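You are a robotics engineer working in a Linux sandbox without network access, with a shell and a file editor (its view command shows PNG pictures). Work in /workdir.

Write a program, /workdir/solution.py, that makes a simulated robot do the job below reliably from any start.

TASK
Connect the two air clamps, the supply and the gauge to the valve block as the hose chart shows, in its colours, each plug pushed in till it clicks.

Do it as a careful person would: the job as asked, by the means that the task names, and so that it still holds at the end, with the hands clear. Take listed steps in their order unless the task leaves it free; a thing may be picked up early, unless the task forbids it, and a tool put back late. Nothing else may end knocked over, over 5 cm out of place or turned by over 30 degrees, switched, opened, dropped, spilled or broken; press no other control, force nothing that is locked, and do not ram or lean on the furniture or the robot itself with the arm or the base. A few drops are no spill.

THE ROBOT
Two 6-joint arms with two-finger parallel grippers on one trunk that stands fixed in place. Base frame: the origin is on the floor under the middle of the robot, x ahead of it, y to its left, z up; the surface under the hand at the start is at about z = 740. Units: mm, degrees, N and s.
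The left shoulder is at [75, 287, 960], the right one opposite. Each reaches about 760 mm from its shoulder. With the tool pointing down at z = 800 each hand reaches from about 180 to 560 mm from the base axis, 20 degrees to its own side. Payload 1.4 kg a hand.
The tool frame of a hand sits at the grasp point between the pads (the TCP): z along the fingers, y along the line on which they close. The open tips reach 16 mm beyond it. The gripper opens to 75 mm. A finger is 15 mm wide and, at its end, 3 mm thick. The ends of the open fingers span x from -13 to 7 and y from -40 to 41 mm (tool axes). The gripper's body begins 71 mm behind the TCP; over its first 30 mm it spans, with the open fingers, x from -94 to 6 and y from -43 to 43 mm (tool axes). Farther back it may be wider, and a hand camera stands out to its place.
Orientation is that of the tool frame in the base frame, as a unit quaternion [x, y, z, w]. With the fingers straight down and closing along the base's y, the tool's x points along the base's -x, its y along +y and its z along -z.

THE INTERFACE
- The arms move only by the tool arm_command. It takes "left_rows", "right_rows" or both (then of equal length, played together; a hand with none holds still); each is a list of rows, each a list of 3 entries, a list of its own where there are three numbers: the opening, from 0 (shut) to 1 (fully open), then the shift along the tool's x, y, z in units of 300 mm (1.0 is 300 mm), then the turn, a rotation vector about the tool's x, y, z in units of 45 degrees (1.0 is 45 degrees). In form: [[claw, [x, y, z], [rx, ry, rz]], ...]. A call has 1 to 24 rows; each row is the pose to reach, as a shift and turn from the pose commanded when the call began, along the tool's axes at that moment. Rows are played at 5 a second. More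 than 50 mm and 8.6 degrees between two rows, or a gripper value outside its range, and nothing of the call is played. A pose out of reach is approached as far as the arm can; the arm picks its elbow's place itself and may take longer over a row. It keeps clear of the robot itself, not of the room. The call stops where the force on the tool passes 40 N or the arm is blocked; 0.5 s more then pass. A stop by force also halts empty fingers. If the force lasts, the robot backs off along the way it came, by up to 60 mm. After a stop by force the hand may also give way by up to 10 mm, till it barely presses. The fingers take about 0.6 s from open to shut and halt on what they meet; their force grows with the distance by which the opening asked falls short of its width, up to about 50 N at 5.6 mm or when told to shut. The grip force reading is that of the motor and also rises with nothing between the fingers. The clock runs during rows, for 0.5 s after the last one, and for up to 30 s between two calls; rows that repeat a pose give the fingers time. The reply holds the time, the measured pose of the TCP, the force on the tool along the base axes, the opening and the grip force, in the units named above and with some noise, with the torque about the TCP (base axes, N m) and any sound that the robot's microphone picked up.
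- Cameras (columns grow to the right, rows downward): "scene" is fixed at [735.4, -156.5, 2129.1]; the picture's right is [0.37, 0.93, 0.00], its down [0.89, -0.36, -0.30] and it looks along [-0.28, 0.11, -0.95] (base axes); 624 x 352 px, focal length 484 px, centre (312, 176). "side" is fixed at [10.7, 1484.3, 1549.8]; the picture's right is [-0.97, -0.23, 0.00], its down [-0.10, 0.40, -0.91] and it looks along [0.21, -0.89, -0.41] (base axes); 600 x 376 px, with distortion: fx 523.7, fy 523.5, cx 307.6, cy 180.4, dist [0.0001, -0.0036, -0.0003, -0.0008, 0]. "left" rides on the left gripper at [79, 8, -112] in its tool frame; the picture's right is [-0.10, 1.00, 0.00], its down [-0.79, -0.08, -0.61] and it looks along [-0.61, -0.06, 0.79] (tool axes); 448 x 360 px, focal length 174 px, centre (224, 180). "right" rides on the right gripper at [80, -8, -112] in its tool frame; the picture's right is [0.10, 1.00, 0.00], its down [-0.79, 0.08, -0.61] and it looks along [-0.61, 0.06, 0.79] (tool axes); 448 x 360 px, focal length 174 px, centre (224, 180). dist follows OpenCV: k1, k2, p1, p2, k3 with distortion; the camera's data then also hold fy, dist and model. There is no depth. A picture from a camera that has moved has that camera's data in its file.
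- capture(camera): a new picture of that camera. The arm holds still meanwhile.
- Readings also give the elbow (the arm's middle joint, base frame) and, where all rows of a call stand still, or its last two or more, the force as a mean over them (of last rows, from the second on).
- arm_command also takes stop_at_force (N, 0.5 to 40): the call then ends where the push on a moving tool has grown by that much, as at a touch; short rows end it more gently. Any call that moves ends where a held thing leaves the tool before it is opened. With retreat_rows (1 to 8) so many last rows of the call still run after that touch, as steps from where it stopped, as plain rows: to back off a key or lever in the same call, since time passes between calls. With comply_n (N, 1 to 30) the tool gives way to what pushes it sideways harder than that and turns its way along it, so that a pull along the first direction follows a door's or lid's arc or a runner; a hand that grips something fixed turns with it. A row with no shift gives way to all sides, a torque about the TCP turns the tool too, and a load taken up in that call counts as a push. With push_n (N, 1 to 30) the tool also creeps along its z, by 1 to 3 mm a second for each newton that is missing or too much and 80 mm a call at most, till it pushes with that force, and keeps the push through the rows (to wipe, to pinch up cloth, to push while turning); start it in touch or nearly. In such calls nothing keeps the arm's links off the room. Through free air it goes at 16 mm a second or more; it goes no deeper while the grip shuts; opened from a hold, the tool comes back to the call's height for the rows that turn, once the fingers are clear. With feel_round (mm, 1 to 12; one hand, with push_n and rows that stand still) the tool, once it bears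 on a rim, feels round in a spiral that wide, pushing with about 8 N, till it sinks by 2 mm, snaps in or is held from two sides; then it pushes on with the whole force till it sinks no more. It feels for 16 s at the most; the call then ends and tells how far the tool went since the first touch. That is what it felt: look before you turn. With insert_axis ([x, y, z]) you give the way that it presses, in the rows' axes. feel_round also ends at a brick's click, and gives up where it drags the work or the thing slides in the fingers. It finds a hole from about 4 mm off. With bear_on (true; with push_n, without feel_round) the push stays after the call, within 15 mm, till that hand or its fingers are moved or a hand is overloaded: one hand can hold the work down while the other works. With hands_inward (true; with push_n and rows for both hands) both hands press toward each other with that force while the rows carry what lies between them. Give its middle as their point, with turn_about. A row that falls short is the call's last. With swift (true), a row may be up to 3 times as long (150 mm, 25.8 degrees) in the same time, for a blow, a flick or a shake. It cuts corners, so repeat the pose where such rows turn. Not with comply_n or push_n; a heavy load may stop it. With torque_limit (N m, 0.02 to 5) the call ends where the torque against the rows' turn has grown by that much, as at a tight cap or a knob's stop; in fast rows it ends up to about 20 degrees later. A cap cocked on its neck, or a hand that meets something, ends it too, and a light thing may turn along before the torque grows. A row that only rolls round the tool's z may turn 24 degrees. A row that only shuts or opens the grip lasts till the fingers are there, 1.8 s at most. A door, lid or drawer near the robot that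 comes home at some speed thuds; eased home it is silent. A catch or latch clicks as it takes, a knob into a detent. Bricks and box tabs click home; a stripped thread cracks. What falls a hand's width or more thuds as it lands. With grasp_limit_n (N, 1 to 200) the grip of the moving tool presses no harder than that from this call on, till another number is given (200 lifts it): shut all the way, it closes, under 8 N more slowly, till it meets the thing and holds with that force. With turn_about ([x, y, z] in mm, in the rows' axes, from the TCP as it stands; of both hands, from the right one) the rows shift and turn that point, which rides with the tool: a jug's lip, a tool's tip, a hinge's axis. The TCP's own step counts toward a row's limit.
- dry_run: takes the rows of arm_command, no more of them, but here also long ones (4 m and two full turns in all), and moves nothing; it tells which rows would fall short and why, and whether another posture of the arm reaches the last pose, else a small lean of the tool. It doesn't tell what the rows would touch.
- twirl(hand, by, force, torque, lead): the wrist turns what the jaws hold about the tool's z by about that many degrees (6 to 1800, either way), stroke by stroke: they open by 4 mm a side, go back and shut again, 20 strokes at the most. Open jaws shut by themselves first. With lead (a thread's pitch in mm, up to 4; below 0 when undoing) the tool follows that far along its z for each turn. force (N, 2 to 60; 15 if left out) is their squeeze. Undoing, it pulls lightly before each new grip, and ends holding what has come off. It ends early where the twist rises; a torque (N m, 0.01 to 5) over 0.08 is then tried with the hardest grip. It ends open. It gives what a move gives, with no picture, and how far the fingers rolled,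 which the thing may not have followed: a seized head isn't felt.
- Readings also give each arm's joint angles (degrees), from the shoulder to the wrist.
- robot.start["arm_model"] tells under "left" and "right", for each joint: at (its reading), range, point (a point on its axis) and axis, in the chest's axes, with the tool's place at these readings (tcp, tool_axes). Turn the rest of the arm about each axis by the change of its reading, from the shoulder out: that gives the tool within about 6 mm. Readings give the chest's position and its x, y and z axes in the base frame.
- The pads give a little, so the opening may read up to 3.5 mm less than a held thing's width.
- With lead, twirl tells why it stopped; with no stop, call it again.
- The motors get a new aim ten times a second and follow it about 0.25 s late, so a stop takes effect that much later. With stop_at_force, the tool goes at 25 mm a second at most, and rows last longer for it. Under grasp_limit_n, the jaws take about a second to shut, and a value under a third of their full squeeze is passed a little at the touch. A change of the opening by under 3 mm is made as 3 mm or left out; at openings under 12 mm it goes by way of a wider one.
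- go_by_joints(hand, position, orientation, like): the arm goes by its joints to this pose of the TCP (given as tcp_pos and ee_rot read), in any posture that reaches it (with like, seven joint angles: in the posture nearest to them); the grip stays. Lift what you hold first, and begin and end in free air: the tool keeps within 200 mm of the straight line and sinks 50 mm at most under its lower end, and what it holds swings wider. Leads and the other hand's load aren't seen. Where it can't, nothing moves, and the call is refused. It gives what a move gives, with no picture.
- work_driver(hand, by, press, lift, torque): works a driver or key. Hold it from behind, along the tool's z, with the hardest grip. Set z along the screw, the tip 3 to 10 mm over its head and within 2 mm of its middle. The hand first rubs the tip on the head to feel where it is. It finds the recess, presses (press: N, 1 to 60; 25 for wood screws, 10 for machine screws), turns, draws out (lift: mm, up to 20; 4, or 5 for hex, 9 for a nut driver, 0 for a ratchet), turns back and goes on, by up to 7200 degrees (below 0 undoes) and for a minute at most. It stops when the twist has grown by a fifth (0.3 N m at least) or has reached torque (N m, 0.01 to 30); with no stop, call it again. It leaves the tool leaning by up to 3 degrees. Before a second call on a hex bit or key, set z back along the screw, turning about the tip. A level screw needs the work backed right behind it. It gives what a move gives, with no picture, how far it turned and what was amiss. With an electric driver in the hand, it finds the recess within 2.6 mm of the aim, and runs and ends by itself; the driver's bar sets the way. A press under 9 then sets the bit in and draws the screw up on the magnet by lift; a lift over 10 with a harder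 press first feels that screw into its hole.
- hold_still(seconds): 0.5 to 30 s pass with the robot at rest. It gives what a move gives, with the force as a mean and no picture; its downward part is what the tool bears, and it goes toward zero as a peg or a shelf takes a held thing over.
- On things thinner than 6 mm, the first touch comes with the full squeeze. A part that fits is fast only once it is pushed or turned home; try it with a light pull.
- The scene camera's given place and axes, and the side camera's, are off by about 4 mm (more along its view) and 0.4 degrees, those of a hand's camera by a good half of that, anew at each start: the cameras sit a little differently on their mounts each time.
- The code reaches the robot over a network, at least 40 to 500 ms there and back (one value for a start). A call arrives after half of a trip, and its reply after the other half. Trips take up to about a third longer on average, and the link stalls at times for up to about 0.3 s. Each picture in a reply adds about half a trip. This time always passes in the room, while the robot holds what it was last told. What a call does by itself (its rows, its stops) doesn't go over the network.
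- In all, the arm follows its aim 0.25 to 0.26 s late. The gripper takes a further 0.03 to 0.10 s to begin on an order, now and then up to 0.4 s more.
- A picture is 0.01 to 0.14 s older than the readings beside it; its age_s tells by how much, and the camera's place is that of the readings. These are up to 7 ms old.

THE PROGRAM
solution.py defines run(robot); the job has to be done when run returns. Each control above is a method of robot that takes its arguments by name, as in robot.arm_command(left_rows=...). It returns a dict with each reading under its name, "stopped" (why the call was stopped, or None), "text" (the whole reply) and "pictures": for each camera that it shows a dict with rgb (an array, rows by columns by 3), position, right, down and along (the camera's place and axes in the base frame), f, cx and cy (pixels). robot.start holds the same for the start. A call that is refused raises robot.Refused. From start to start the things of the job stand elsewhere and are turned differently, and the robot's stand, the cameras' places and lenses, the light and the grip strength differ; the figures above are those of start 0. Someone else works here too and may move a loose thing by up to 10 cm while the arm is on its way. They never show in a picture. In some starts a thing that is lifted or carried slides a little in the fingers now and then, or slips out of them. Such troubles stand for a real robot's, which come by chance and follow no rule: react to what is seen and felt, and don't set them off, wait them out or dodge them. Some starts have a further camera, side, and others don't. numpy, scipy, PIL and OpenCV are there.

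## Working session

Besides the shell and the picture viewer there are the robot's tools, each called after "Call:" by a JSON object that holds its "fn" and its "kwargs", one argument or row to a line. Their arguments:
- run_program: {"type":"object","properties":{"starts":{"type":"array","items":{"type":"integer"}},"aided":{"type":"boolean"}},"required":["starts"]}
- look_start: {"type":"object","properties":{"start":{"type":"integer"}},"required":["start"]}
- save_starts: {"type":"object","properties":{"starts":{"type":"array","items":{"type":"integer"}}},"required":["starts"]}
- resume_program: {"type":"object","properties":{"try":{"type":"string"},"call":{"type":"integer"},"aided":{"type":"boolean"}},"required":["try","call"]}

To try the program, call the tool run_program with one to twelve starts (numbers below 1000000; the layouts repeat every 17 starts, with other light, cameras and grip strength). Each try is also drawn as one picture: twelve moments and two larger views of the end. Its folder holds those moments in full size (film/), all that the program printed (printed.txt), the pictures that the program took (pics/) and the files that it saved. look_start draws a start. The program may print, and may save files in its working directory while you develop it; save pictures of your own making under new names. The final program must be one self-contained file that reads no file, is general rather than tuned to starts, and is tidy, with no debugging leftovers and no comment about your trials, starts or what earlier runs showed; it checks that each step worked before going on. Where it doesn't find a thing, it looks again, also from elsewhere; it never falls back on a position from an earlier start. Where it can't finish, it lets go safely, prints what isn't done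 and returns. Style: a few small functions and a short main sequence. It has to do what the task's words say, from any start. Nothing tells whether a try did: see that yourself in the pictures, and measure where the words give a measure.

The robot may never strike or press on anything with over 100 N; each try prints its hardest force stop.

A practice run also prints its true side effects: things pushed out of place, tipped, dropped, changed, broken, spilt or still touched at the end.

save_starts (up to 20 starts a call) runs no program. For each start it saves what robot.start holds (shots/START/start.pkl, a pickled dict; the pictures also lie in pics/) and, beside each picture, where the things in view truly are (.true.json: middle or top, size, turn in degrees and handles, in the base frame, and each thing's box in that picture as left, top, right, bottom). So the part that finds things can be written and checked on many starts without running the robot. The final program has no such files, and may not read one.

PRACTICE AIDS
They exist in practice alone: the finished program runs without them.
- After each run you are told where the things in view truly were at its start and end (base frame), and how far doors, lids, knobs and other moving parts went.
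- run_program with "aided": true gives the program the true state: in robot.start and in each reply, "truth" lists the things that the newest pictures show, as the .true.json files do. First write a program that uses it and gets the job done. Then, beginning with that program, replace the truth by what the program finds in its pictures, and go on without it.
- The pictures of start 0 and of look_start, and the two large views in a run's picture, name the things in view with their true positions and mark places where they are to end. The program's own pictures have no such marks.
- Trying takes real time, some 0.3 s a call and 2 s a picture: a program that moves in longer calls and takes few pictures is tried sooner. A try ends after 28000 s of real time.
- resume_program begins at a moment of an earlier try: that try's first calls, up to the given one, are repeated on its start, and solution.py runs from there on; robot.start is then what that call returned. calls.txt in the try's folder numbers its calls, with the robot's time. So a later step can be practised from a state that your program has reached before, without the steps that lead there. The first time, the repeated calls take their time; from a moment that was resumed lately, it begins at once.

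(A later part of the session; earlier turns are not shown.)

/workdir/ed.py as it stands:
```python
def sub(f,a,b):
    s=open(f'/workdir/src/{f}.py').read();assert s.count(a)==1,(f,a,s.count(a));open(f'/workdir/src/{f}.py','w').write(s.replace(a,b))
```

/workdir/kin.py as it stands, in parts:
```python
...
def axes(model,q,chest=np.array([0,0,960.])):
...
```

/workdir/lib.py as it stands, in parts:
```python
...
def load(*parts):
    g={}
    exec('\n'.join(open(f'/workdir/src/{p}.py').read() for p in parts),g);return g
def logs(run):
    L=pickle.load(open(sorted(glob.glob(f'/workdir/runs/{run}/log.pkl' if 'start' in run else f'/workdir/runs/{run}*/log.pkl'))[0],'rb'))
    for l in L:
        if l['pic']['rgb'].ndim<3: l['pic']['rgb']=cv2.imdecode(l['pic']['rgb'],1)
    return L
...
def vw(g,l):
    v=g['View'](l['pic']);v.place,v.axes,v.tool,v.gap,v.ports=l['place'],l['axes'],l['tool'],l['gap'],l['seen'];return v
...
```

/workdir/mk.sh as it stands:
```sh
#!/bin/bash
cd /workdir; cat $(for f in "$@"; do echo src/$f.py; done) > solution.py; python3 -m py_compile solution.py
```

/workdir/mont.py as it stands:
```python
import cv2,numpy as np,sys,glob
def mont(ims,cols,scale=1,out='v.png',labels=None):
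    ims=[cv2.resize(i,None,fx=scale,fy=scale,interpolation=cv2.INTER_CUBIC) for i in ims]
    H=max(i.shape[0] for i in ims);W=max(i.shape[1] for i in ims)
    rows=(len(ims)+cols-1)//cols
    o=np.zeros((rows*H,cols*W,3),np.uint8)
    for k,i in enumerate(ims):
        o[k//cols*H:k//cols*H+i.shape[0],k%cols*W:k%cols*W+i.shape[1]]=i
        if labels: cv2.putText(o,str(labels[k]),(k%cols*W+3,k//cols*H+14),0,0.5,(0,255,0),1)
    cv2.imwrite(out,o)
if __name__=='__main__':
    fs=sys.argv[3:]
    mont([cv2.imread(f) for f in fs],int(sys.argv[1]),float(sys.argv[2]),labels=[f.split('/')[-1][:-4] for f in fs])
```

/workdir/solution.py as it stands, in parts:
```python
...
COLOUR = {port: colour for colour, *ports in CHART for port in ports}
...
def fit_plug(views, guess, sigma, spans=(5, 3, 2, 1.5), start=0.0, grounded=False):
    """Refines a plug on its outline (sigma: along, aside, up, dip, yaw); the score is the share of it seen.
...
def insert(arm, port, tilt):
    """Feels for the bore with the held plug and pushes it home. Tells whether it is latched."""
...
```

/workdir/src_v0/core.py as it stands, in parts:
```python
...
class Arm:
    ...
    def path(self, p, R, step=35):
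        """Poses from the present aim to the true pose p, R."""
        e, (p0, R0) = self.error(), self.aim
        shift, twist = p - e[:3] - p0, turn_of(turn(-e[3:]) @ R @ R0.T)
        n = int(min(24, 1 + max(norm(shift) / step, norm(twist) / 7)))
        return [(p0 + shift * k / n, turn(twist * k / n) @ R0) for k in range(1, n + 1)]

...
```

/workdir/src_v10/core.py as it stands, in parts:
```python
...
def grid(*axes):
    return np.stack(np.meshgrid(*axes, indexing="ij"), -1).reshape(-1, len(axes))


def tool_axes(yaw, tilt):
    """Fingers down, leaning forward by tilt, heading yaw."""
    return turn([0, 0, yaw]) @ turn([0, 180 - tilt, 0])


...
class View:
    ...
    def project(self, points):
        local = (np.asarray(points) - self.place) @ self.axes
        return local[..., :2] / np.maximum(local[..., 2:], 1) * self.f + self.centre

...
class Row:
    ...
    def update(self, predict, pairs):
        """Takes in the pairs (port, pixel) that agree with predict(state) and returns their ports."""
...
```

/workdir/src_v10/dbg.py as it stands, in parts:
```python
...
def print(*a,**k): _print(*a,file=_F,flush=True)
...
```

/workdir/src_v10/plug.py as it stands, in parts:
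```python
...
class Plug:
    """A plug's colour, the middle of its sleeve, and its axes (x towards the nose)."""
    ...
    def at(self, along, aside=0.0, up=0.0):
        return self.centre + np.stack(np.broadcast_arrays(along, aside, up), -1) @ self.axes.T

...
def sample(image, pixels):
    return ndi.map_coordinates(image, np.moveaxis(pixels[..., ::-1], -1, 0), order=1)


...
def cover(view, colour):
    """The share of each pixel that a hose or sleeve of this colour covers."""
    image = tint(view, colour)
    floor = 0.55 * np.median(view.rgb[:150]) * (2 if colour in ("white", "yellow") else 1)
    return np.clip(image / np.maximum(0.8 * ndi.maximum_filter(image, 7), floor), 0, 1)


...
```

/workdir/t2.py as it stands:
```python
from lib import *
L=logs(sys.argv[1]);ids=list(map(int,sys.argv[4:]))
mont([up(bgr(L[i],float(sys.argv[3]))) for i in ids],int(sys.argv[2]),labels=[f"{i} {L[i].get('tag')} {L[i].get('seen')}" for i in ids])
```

```bash
cd /workdir && sed -n '/^\[423\]/,/^\[547\]/p' runs/059_start68/dbg.txt | grep -v "links\|wob" | cut -c1-150 | head -75; python3 t2.py 059_start68 3 1.3 74 78 82 84 90 98
```

```text
[423] SURVEY right pic 74 [0, 1, 2, 3, 4, 5, 6, 9, 10] t817
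        blue [-119  -69] y41 d6 s0.89 -> 7 e1.31 c1.31
        white [-106 -255] y0 d2 s0.94 -> 8 e0.40 c0.40
        white [ -91 -317] y11 d1 s0.95 -> 11 e0.00 c2.06
[426] CONNECT blue [-119  -69] y41 d6 s0.89 -> 7 tilt 30
[429]    again blue [-118  -69] y41 d6 s0.89 pic 77
[429]    out [10 -3  0]
[432]    aside [10 -3  0] lean [ 0.0  0.0  0.0]
[433]    ! ['row 1 (right hand): the force on the tool passed its limit at 40 N (the readings are from after the stop)']
[434]   pick (0, 30.0) False [-126.6  -82.0  760.7] [-0.1  1.2 40.3] w5.5 t842
[442] SURVEY right pic 78 [0, 1, 2, 3, 4, 5, 6, 9, 10] t854
        blue [-99 -62] y36 d4 s0.78 -> 7 e1.17 c1.17
        white [-106 -253] y1 d1 s0.89 -> 8 e0.00 c0.00
        white [ -90 -319] y11 d2 s0.91 -> 11 e0.00 c1.87
[445] CONNECT blue [-99 -62] y36 d4 s0.78 -> 7 tilt 30
[448]    again blue [-100  -60] y38 d7 s0.78 pic 81
[448]    out [ 5 -6  0]
[451]    aside [ 5 -6  0] lean [ 0.0  0.0  0.0]
[453]   pick (0, 30.0) True [-112.5  -72.3  757.9] [-0.1  0.6 37.6] w13.6 t878
[454]   carry [-77.0 -69.0 792.3] 792 err [-14.8 -10.3  -5.4] w 13.6
[457]   held [20.7 -1.0 -7.7] [ 0.0 -1.6  2.0] w 13.6 ports [7] pic 82
[460]    touch [ 3.6  0.7 -3.1] [-0.4  0.3 -1.4] prev [ 3.1  0.3  2.4] [-2.1  1.4 -0.5]
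[461]    push 13 [ 3.5  1.2 -3.2] [-0.3  0.6 -0.0]
[462]    push -1 [-18.2   3.0   0.1] [ 0.4 -0.6  0.5]
[462]    holds 1 False
[465]   held [19.0 -0.2 -7.4] [-0.0 -1.7  0.9] w 13.6 ports [7] pic 83
[469]    touch [ 1.8  0.3 -4.3] [ 0.8 -0.9 -2.7] prev [-4.5 -1.2 -2.3] [-2.7 -0.9 -1.6]
[470]    push 13 [-1.5  0.6 -4.1] [-0.3  1.1  0.1]
[471]    push -1 [-28.9   0.2  -4.3] [ 0.1  0.7  0.5]
[471]    holds 1 False
[474]   held [20.7 -0.3 -8.0] [ 0.0 -3.0  3.5] w 13.6 ports [7] pic 84
[477]   held [22.1 -1.8 -9.0] [ 0.0 -7.4  5.0] w 13.6 ports [] pic 85
[480]   held [18.9 -0.3 -7.6] [-0.0 -0.2  0.9] w 13.6 ports [7] pic 86
[483]   held [23.6 -0.9 -9.5] [ 0.0 -6.7  4.5] w 13.6 ports [] pic 87
[487]    touch [ 1.9  1.5 -4.3] [ 0.6  0.2 -2.7] prev [-4.1 -0.6 -2.0] [-1.6 -0.0 -0.9]
[488]    push 13 [ 0.7 -0.5 -0.9] [-0.2  7.8 -4.3]
[489]    push -1 [-28.4  -3.6  -3.1] [-0.2  7.7 -3.9]
[489]    holds 1 False
[492]   held [22.7 -1.3 -9.5] [-0.0 -5.8  4.7] w 13.6 ports [] pic 88
[495]   held [24.5 -1.2 -9.8] [ 0.0 -4.6  4.8] w 13.6 ports [] pic 89
[498]   held [22.1 -0.8 -8.6] [-0.0 -4.4  3.8] w 13.6 ports [7] pic 90
[503]    touch [ 1.8 -2.0 -3.1] [ 1.0  6.1 -7.4] prev [-4.1 -0.2 -3.2] [-2.7 -0.5 -1.6]
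[504]    push 13 [-1.7 -2.9 -4.1] [-0.1  7.5 -4.7]
[505]    push -1 [-33.3  -4.4  -5.5] [ 0.3  7.1 -4.0]
[505]    holds 1 False
[508]   held [22.6 -1.3 -9.5] [ 0.0 -3.5  4.1] w 13.6 ports [] pic 91
[511]   held [ 24.6  -1.4 -10.0] [-0.0 -4.7  3.9] w 13.6 ports [] pic 92
[514]   held [23.4 -1.0 -9.2] [-0.0 -8.2  5.1] w 13.6 ports [7] pic 93
[517]   held [19.9 -5.0 -9.4] [-0.0  0.3 -0.8] w 13.6 ports [] pic 94
[521]    touch [ 0.1 -1.1 -1.4] [ 1.5  7.6 -6.2] prev [-6.6 -1.9 -3.6] [-3.5 -1.0 -2.4]
[522]    push 13 [-2.9 -4.4 -8.9] [-1.4  2.1  1.1]
[523]    push -1 [-33.4  -5.8  -8.7] [-0.6  0.9  1.5]
[523]    holds 1 False
[526]   held [24.0 -1.1 -9.6] [ 0.0 -5.0  3.8] w 13.6 ports [] pic 95
[529]   held [23.4 -1.2 -9.6] [ 0.0 -3.5  4.1] w 13.6 ports [] pic 96
[532]   held [23.7 -0.8 -9.0] [ 0.0 -8.3  5.2] w 13.6 ports [7] pic 97
[536]    touch [ 1.8 -0.2 -7.1] [ 0.5  5.6 -6.5] prev [-5.5 -1.4 -3.4] [-2.3 -0.8 -1.8]
[537]    push 13 [-1.9 -1.8 -9.0] [-0.7  7.0 -3.6]
[538]    push -1 [-31.9  -3.6  -9.8] [ 0.2  6.2 -3.4]
[538]    holds 1 False
[538]  insert 7 False
[539]   carry [-93.5 -68.6 755.5] 782 err [  4.9   2.3  12.5] w 13.6
[539]   laid blue [-80 -66] y11 d-0 s0.78
[547] SURVEY right pic 98 [0, 1, 2, 3, 4, 5, 6, 9, 10] t1100
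```

View /workdir/v.png

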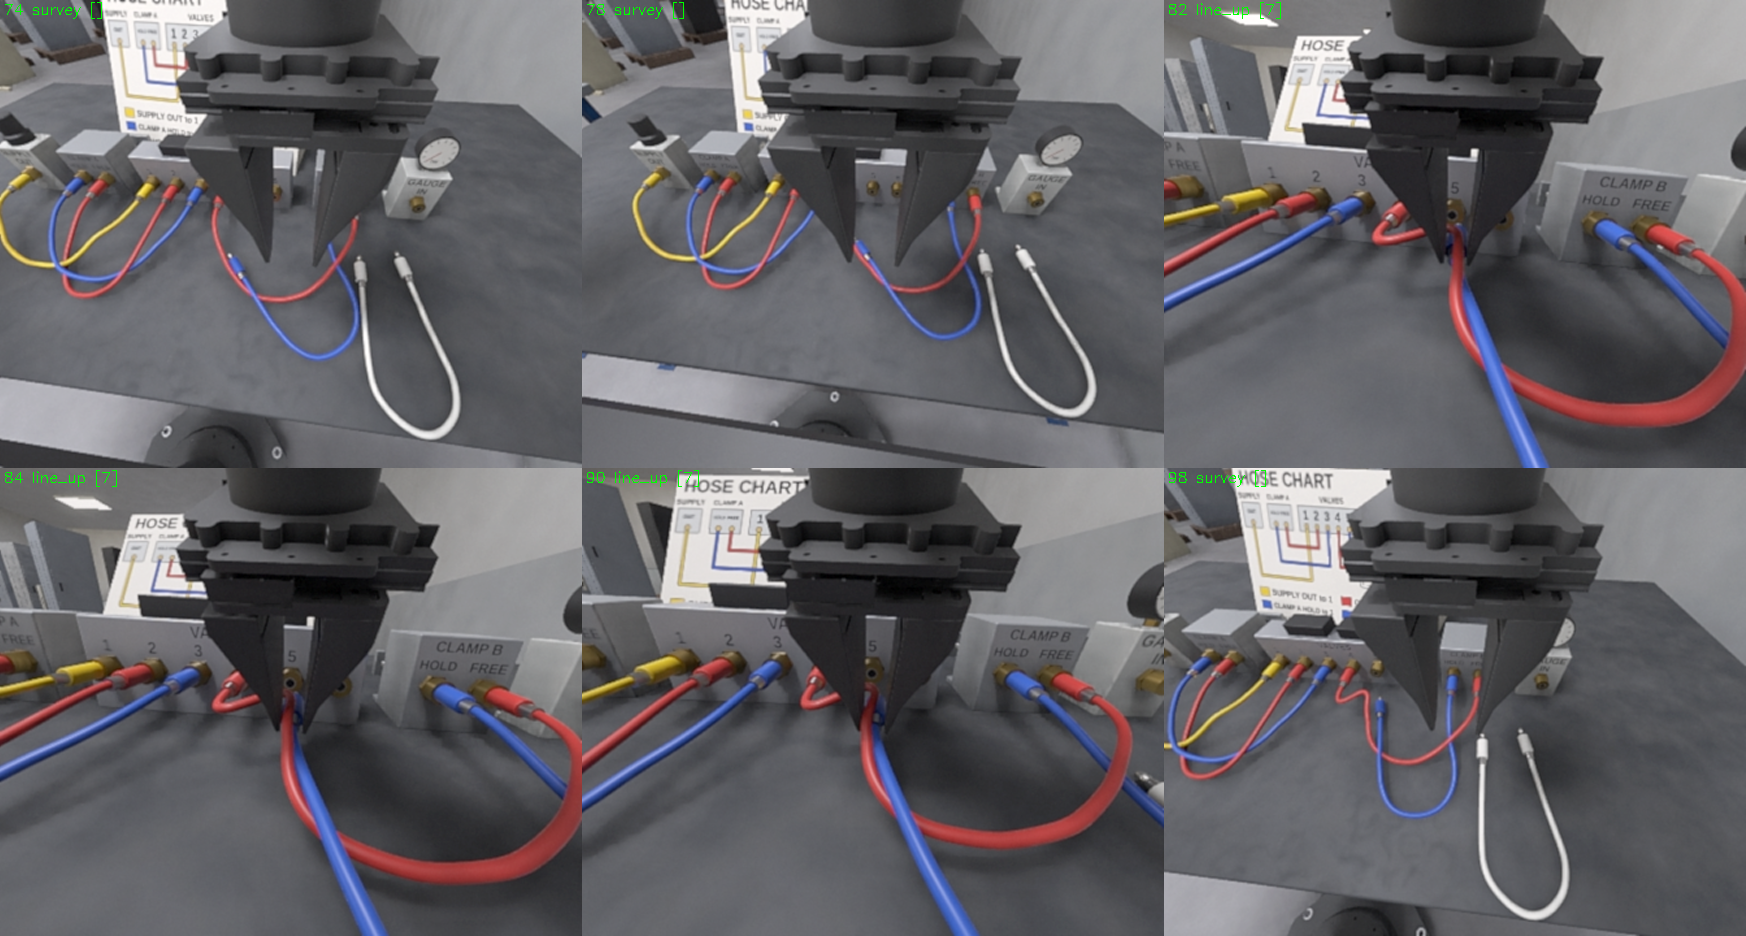

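```bash
cd /workdir && cat > t27.py <<'EOF'
from lib import *
import re
g=load('core','plug','plan','job');globals().update({k:g[k] for k in g if not k.startswith('__')})
out=[]
for run in sys.argv[1:]:
    L=logs(run);txt=open(f'runs/{run}/dbg.txt').read().split('\n')
    for l in txt:
        if m:=re.search(r'CONNECT (\w+).*tilt (\d+)',l): col,tilt=m[1],int(m[2])
        elif m:=re.search(r'held (.{4}).*pic (\d+)',l):
            v=vw(g,L[int(m[2])]);p,R=v.tool;axes=R@tool_axes(0,tilt).T
            guess=Plug(col,p+11.5*R[:,2]+8*axes[:,0],axes)
            px=v.project(guess.at(*grid([-10,-5,0,5,10],[-4,0,4],[6]).T))
            own=sample(cover(v,col),px).mean()
            f={c:sample(cover(v,c),px).mean() for c in('red','blue','yellow') if c!=col}
            out.append((max(f.values()),own,run,int(m[2]),col,max(f,key=f.get),m[1]=='None'))
out.sort(reverse=True);print(len(out))
for o in out[:30]: print(f'{o[0]:.2f} own{o[1]:.2f}',*o[2:])
EOF
timeout 550 python3 t27.py $(ls runs | grep -E "^05[89]_start")
```

```text
402
0.58 own0.18 059_start68 90 blue red False
0.57 own0.18 059_start68 97 blue red False
0.55 own0.19 059_start68 93 blue red False
0.51 own0.21 059_start68 85 blue red False
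0.50 own0.18 059_start68 88 blue red False
0.48 own0.16 059_start68 82 blue red False
0.44 own0.21 059_start68 96 blue red False
0.43 own0.17 059_start68 84 blue red False
0.42 own0.24 059_start68 89 blue red False
0.42 own0.21 059_start68 92 blue red False
0.40 own0.16 059_start68 83 blue red False
0.39 own0.22 059_start68 86 blue red False
0.37 own0.27 059_start68 94 blue red False
0.36 own0.21 059_start68 87 blue red False
0.35 own0.20 059_start68 91 blue red False
0.32 own0.10 058_start60 53 red blue False
0.31 own0.18 058_start60 51 red blue False
0.29 own0.21 059_start68 95 blue red False
0.29 own0.14 058_start60 52 red blue False
0.09 own0.85 058_start56 102 white yellow False
0.09 own0.72 059_start68 127 white yellow False
0.08 own0.52 058_start58 109 white yellow False
0.08 own0.70 058_start57 99 white yellow False
0.08 own0.69 058_start57 98 white yellow False
0.08 own0.92 058_start55 78 white yellow False
0.08 own0.52 058_start58 84 red yellow False
0.07 own0.74 058_start51 100 white yellow False
0.07 own0.77 059_start77 89 white yellow False
0.07 own0.87 058_start57 93 white yellow False
0.07 own0.58 058_start58 103 white yellow False
```

```bash
cd /workdir && cat > /tmp/e6.py <<'EOF'
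import sys; sys.path.insert(0,'/workdir')
from ed import sub
sub('job','''    """A plug that was taken at this tilt, in the tool's frame, if it still sits well enough to be pushed in."""
''','''    """A plug that was taken at this tilt, in the tool's frame, if it sits well and no other hose is caught with it."""
''')
sub('job','''    plug = max((fit_plug([view], guess, np.array([4, 3.5, 1.5, 8, 1.5]), start=start) for start in (0, 7, -7)),
''','''    sleeve = view.project(guess.at(*grid(np.arange(-10, 11, 5), [-4, 0, 4], [6]).T))
    if any(sample(cover(view, other), sleeve).mean() > 0.25 for other in set(COLOUR.values()) - {colour, "white"}):
        return None
    plug = max((fit_plug([view], guess, np.array([4, 3.5, 1.5, 8, 1.5]), start=start) for start in (0, 7, -7)),
''')
EOF
python3 /tmp/e6.py && ./mk.sh core plug plan job && awk 'length($0)>120 {print FNR": "length($0)}' solution.py; grep -n "print\|open(\|#" solution.py | cut -c1-150; sed -n '/^# Doing the job/,$p' solution.py | sed -n '95,135p;290,420p'; cp solution.py final_v1.py
```

```text
18:# The ports from left to right, and the hose chart: a colour and two ports for each hose.
28:# The order of the ports. One red end goes first, which parts the red hoses; a wide loop goes before the one within it.
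33:# A plug's lengths from the middle of its sleeve, its radii, and the hose.
38:# The hand: its forward lean, the wrist's limit, the fingers' gaps, and the way from a held sleeve to the TCP.
64:# Seeing the ports and moving the arms
340:# Seeing the plugs and the hoses
568:# Choosing what to do next
807:# Doing the job
813:        print(f"The {arm.side} hand did not get to its resting place.")
1191:        print("Stopped:", trouble)
1195:        print(f"Not done: no {COLOUR[port]} plug has clicked into {PORT_NAMES[port]}.")

    Tells whether the fingers hold something of the right width.
    """
    p, R = grasp_pose(plug, along, tilt)
    above, arm.gap = turn(plug.yaw * UP) @ [-13, 0, 54], SHUT_GAP
    arm.move((np.r_[(p + above)[:2], 860], R), (p + above + 8 * UP, R))
    arm.wobble(p + above, R)
    deeper = 4 * min(scene.misses(plug, along), 2) if plug.raised and plug not in scene.lodged else 0
    plug = find_hose([arm.look()], plug, along, 8) if along < -FERRULE else find_again(arm.look(), plug)
    if plug is None:
        return False
    (p, R), out = grasp_pose(plug, along, tilt), 0 * UP if plug.raised else scene.way_out(plug, along)
    p = p - deeper * UP
    lean = straddle(arm, p, R, above, out * (cramp(plug, scene.hoses, 25, along * plug.axes[:, 0]) > 0.1))
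    if any(abs((arm.pose()[0] - p) @ turn(plug.yaw * UP)) > [8, 12, 7]):
        return False
    flat = np.r_[p[:2], REST_Z - 11.5 * R[2, 2]]
    if along == 0 and p[2] > flat[2] + 1.5 and not plug.raised:
        arm.grip(LIGHT_GAP)
        arm.glide([p + lean, flat + lean, flat + lean], (8, 3), R)
        steer(arm, flat, R, lean, [0, 0, 1])
        p = flat
    arm.grip(SHUT_GAP)
    thinnest = 11.5 if along == 0 else 3.2
    return thinnest < arm.width < 15.5 and arm.move((p + out + 6 * UP, R), stride=12) and arm.width > thinnest


def carry(arm, goal, height, axes):
    """Lifts the held plug so high and brings the hand down on the goal."""
    p, R = arm.pose()
    way = (np.r_[p[:2], max(height, p[2])], R), (np.r_[min(goal[0], -85), goal[1], height], axes), (goal, axes)
    for k in range(len(way)):
        if arm.move(*way[k:], stride=20):
            break


def passes_fitted(arm, y):
    """Whether a fitted hose is in the hand's way to this y."""
    low, high = sorted((arm.pose()[0][1], y))
    return any(low - 25 < PORT_Y[port] < high + 25 for port in arm.row.filled)

    handles = [(find_hose(scene.views, plug, along, -along // 5), along) for along in (-42, -64, -86, -108)]
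    handles = [(plug, 0), (plug, -20)] + [handle for handle in handles if handle[0]]
    handles.sort(key=lambda handle: scene.effort(*handle) - handle[1] / 120)
    plug, along = next((handle for handle in handles if lean_for(arm, *handle) is not None), handles[0])
    tilt = lean_for(arm, plug, along)
    spot = next((spot for _, spot in moves[:30] if lean_for(arm, spot, tilts=[TILT])), None)
    if spot and tilt is not None and pick(arm, scene, plug, along, tilt):
        lay_down(arm, spot, along, tilt)
    else:
        scene.missed.append(plug.at(along))
    let_go(arm)


def reseat(arm, scene, ports):
    """Pushes home a plug that is lodged in one of these ports. Tells whether there is one."""
    plug = next((plug for plug in scene.lodged if plug.port in ports), None)
    if plug:
        connect(arm, scene, plug, port_tilts(arm, plug.port)[0])
    return plug is not None


def within_reach(arm, plug):
    """Whether the hand gets at the plug or at the hose just behind it."""
    return any(lean_for(arm, plug, along) is not None for along in (0, -42))


def step(arm, scene, ports, shifts):
    """Fits a plug to one of these ports, or first moves what would make trouble. Tells whether it found work."""
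    plugs = sorted((plug for plug in scene.plugs if plug.port in ports), key=scene.cost)
    plug = next((plug for plug in plugs if within_reach(arm, plug)), None)
    if plug is None:
        return False
    tilt, ends = lean_for(arm, plug, tilts=port_tilts(arm, plug.port)), (plug, plug.mate)
    coming = ports & {plug.port, plug.mate.port}
    stuck = tilt is None or scene.effort(plug) > 2.3 + 0.7 * shifts[plug.port]
    movers = [plug] if stuck else [other for other in scene.plugs if (
        plug.mate.port not in scene.filled if other in ends else scene.harm(other, coming) > 0.4)]
    moves = {other: scene.moves(other, coming) for other in movers if within_reach(arm, other)}
    gains = {other: moves[other][0][0] - scene.effort(other) for other in moves}
    mover = max(gains, key=gains.get, default=None)
    if stuck or mover and gains[mover] > 0.35 + 0.1 * shifts[plug.port] ** 2:
        shift(arm, scene, mover, moves[mover])
        shifts[plug.port] += 1
    else:
        connect(arm, scene, plug, tilt)
    return True


def untangle(arm, scene, ports):
    """Draws the outermost plug whose hose could not be followed farther out. Tells whether there is one."""
    strays = [plug for plug in scene.plugs if plug.port is None and plug.colour in map(COLOUR.get, ports)]
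    for plug in sorted(strays, key=lambda plug: scene.effort(plug) - arm.sign * plug.centre[1] / 50):
        if within_reach(arm, plug):
            outwards = [move for move in scene.moves(plug, set()) if arm.sign * (move[1].centre - plug.centre)[1] > 50]
            shift(arm, scene, plug, outwards)
            return True
    return False


def serve(arm, ports, missed, shifts):
    """Fills these ports stage by stage as far as this arm can. Tells whether any was empty."""
    again, idle = 0, 0
    for count in range(STEPS):
        scene = survey(arm, again, missed)
        empty = ports - arm.row.filled
        if not empty or idle > 3:
            return count > 0
        due = empty if idle > 2 else empty & STAGES[min(map(STAGE.get, empty))]
        busy = reseat(arm, scene, empty) or step(arm, scene, due, shifts) or idle == 2 and untangle(arm, scene, due)
        idle = 0 if busy else idle + 1
        again = again + 1 if empty.isdisjoint(arm.row.filled) else 0
    return True


def work(left, right):
    """Each arm fills its half of the row, then both help where they reach, till a last look finds all ports filled."""
    row, missed, shifts = left.row, [], np.zeros(len(PORTS))
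    serve(right, STAGES[0], missed, shifts)
    park(right)
    for k, arm in enumerate([left, right] * ROUNDS):
        mine = (arm.sign * PORT_Y > 0) | (k > 1) & (arm.sign * (PORT_Y + row.state[1]) > -80)
        busy = serve(arm, set(np.nonzero(mine)[0].tolist()), missed, shifts)
        park(arm)
        if not busy and len(row.filled) == len(PORTS):
            return


def run(robot):
    row = Row()
    arms = [Arm(robot, side, row) for side in ("left", "right")]
    try:
        park(arms[1])
        if all([find_row(arm) for arm in arms]):
            work(*arms)
    except (robot.Refused, ValueError) as trouble:
        print("Stopped:", trouble)
        for arm in arms:
            let_go(arm)
    for port in sorted(set(range(len(PORTS))) - row.filled):
        print(f"Not done: no {COLOUR[port]} plug has clicked into {PORT_NAMES[port]}.")
```

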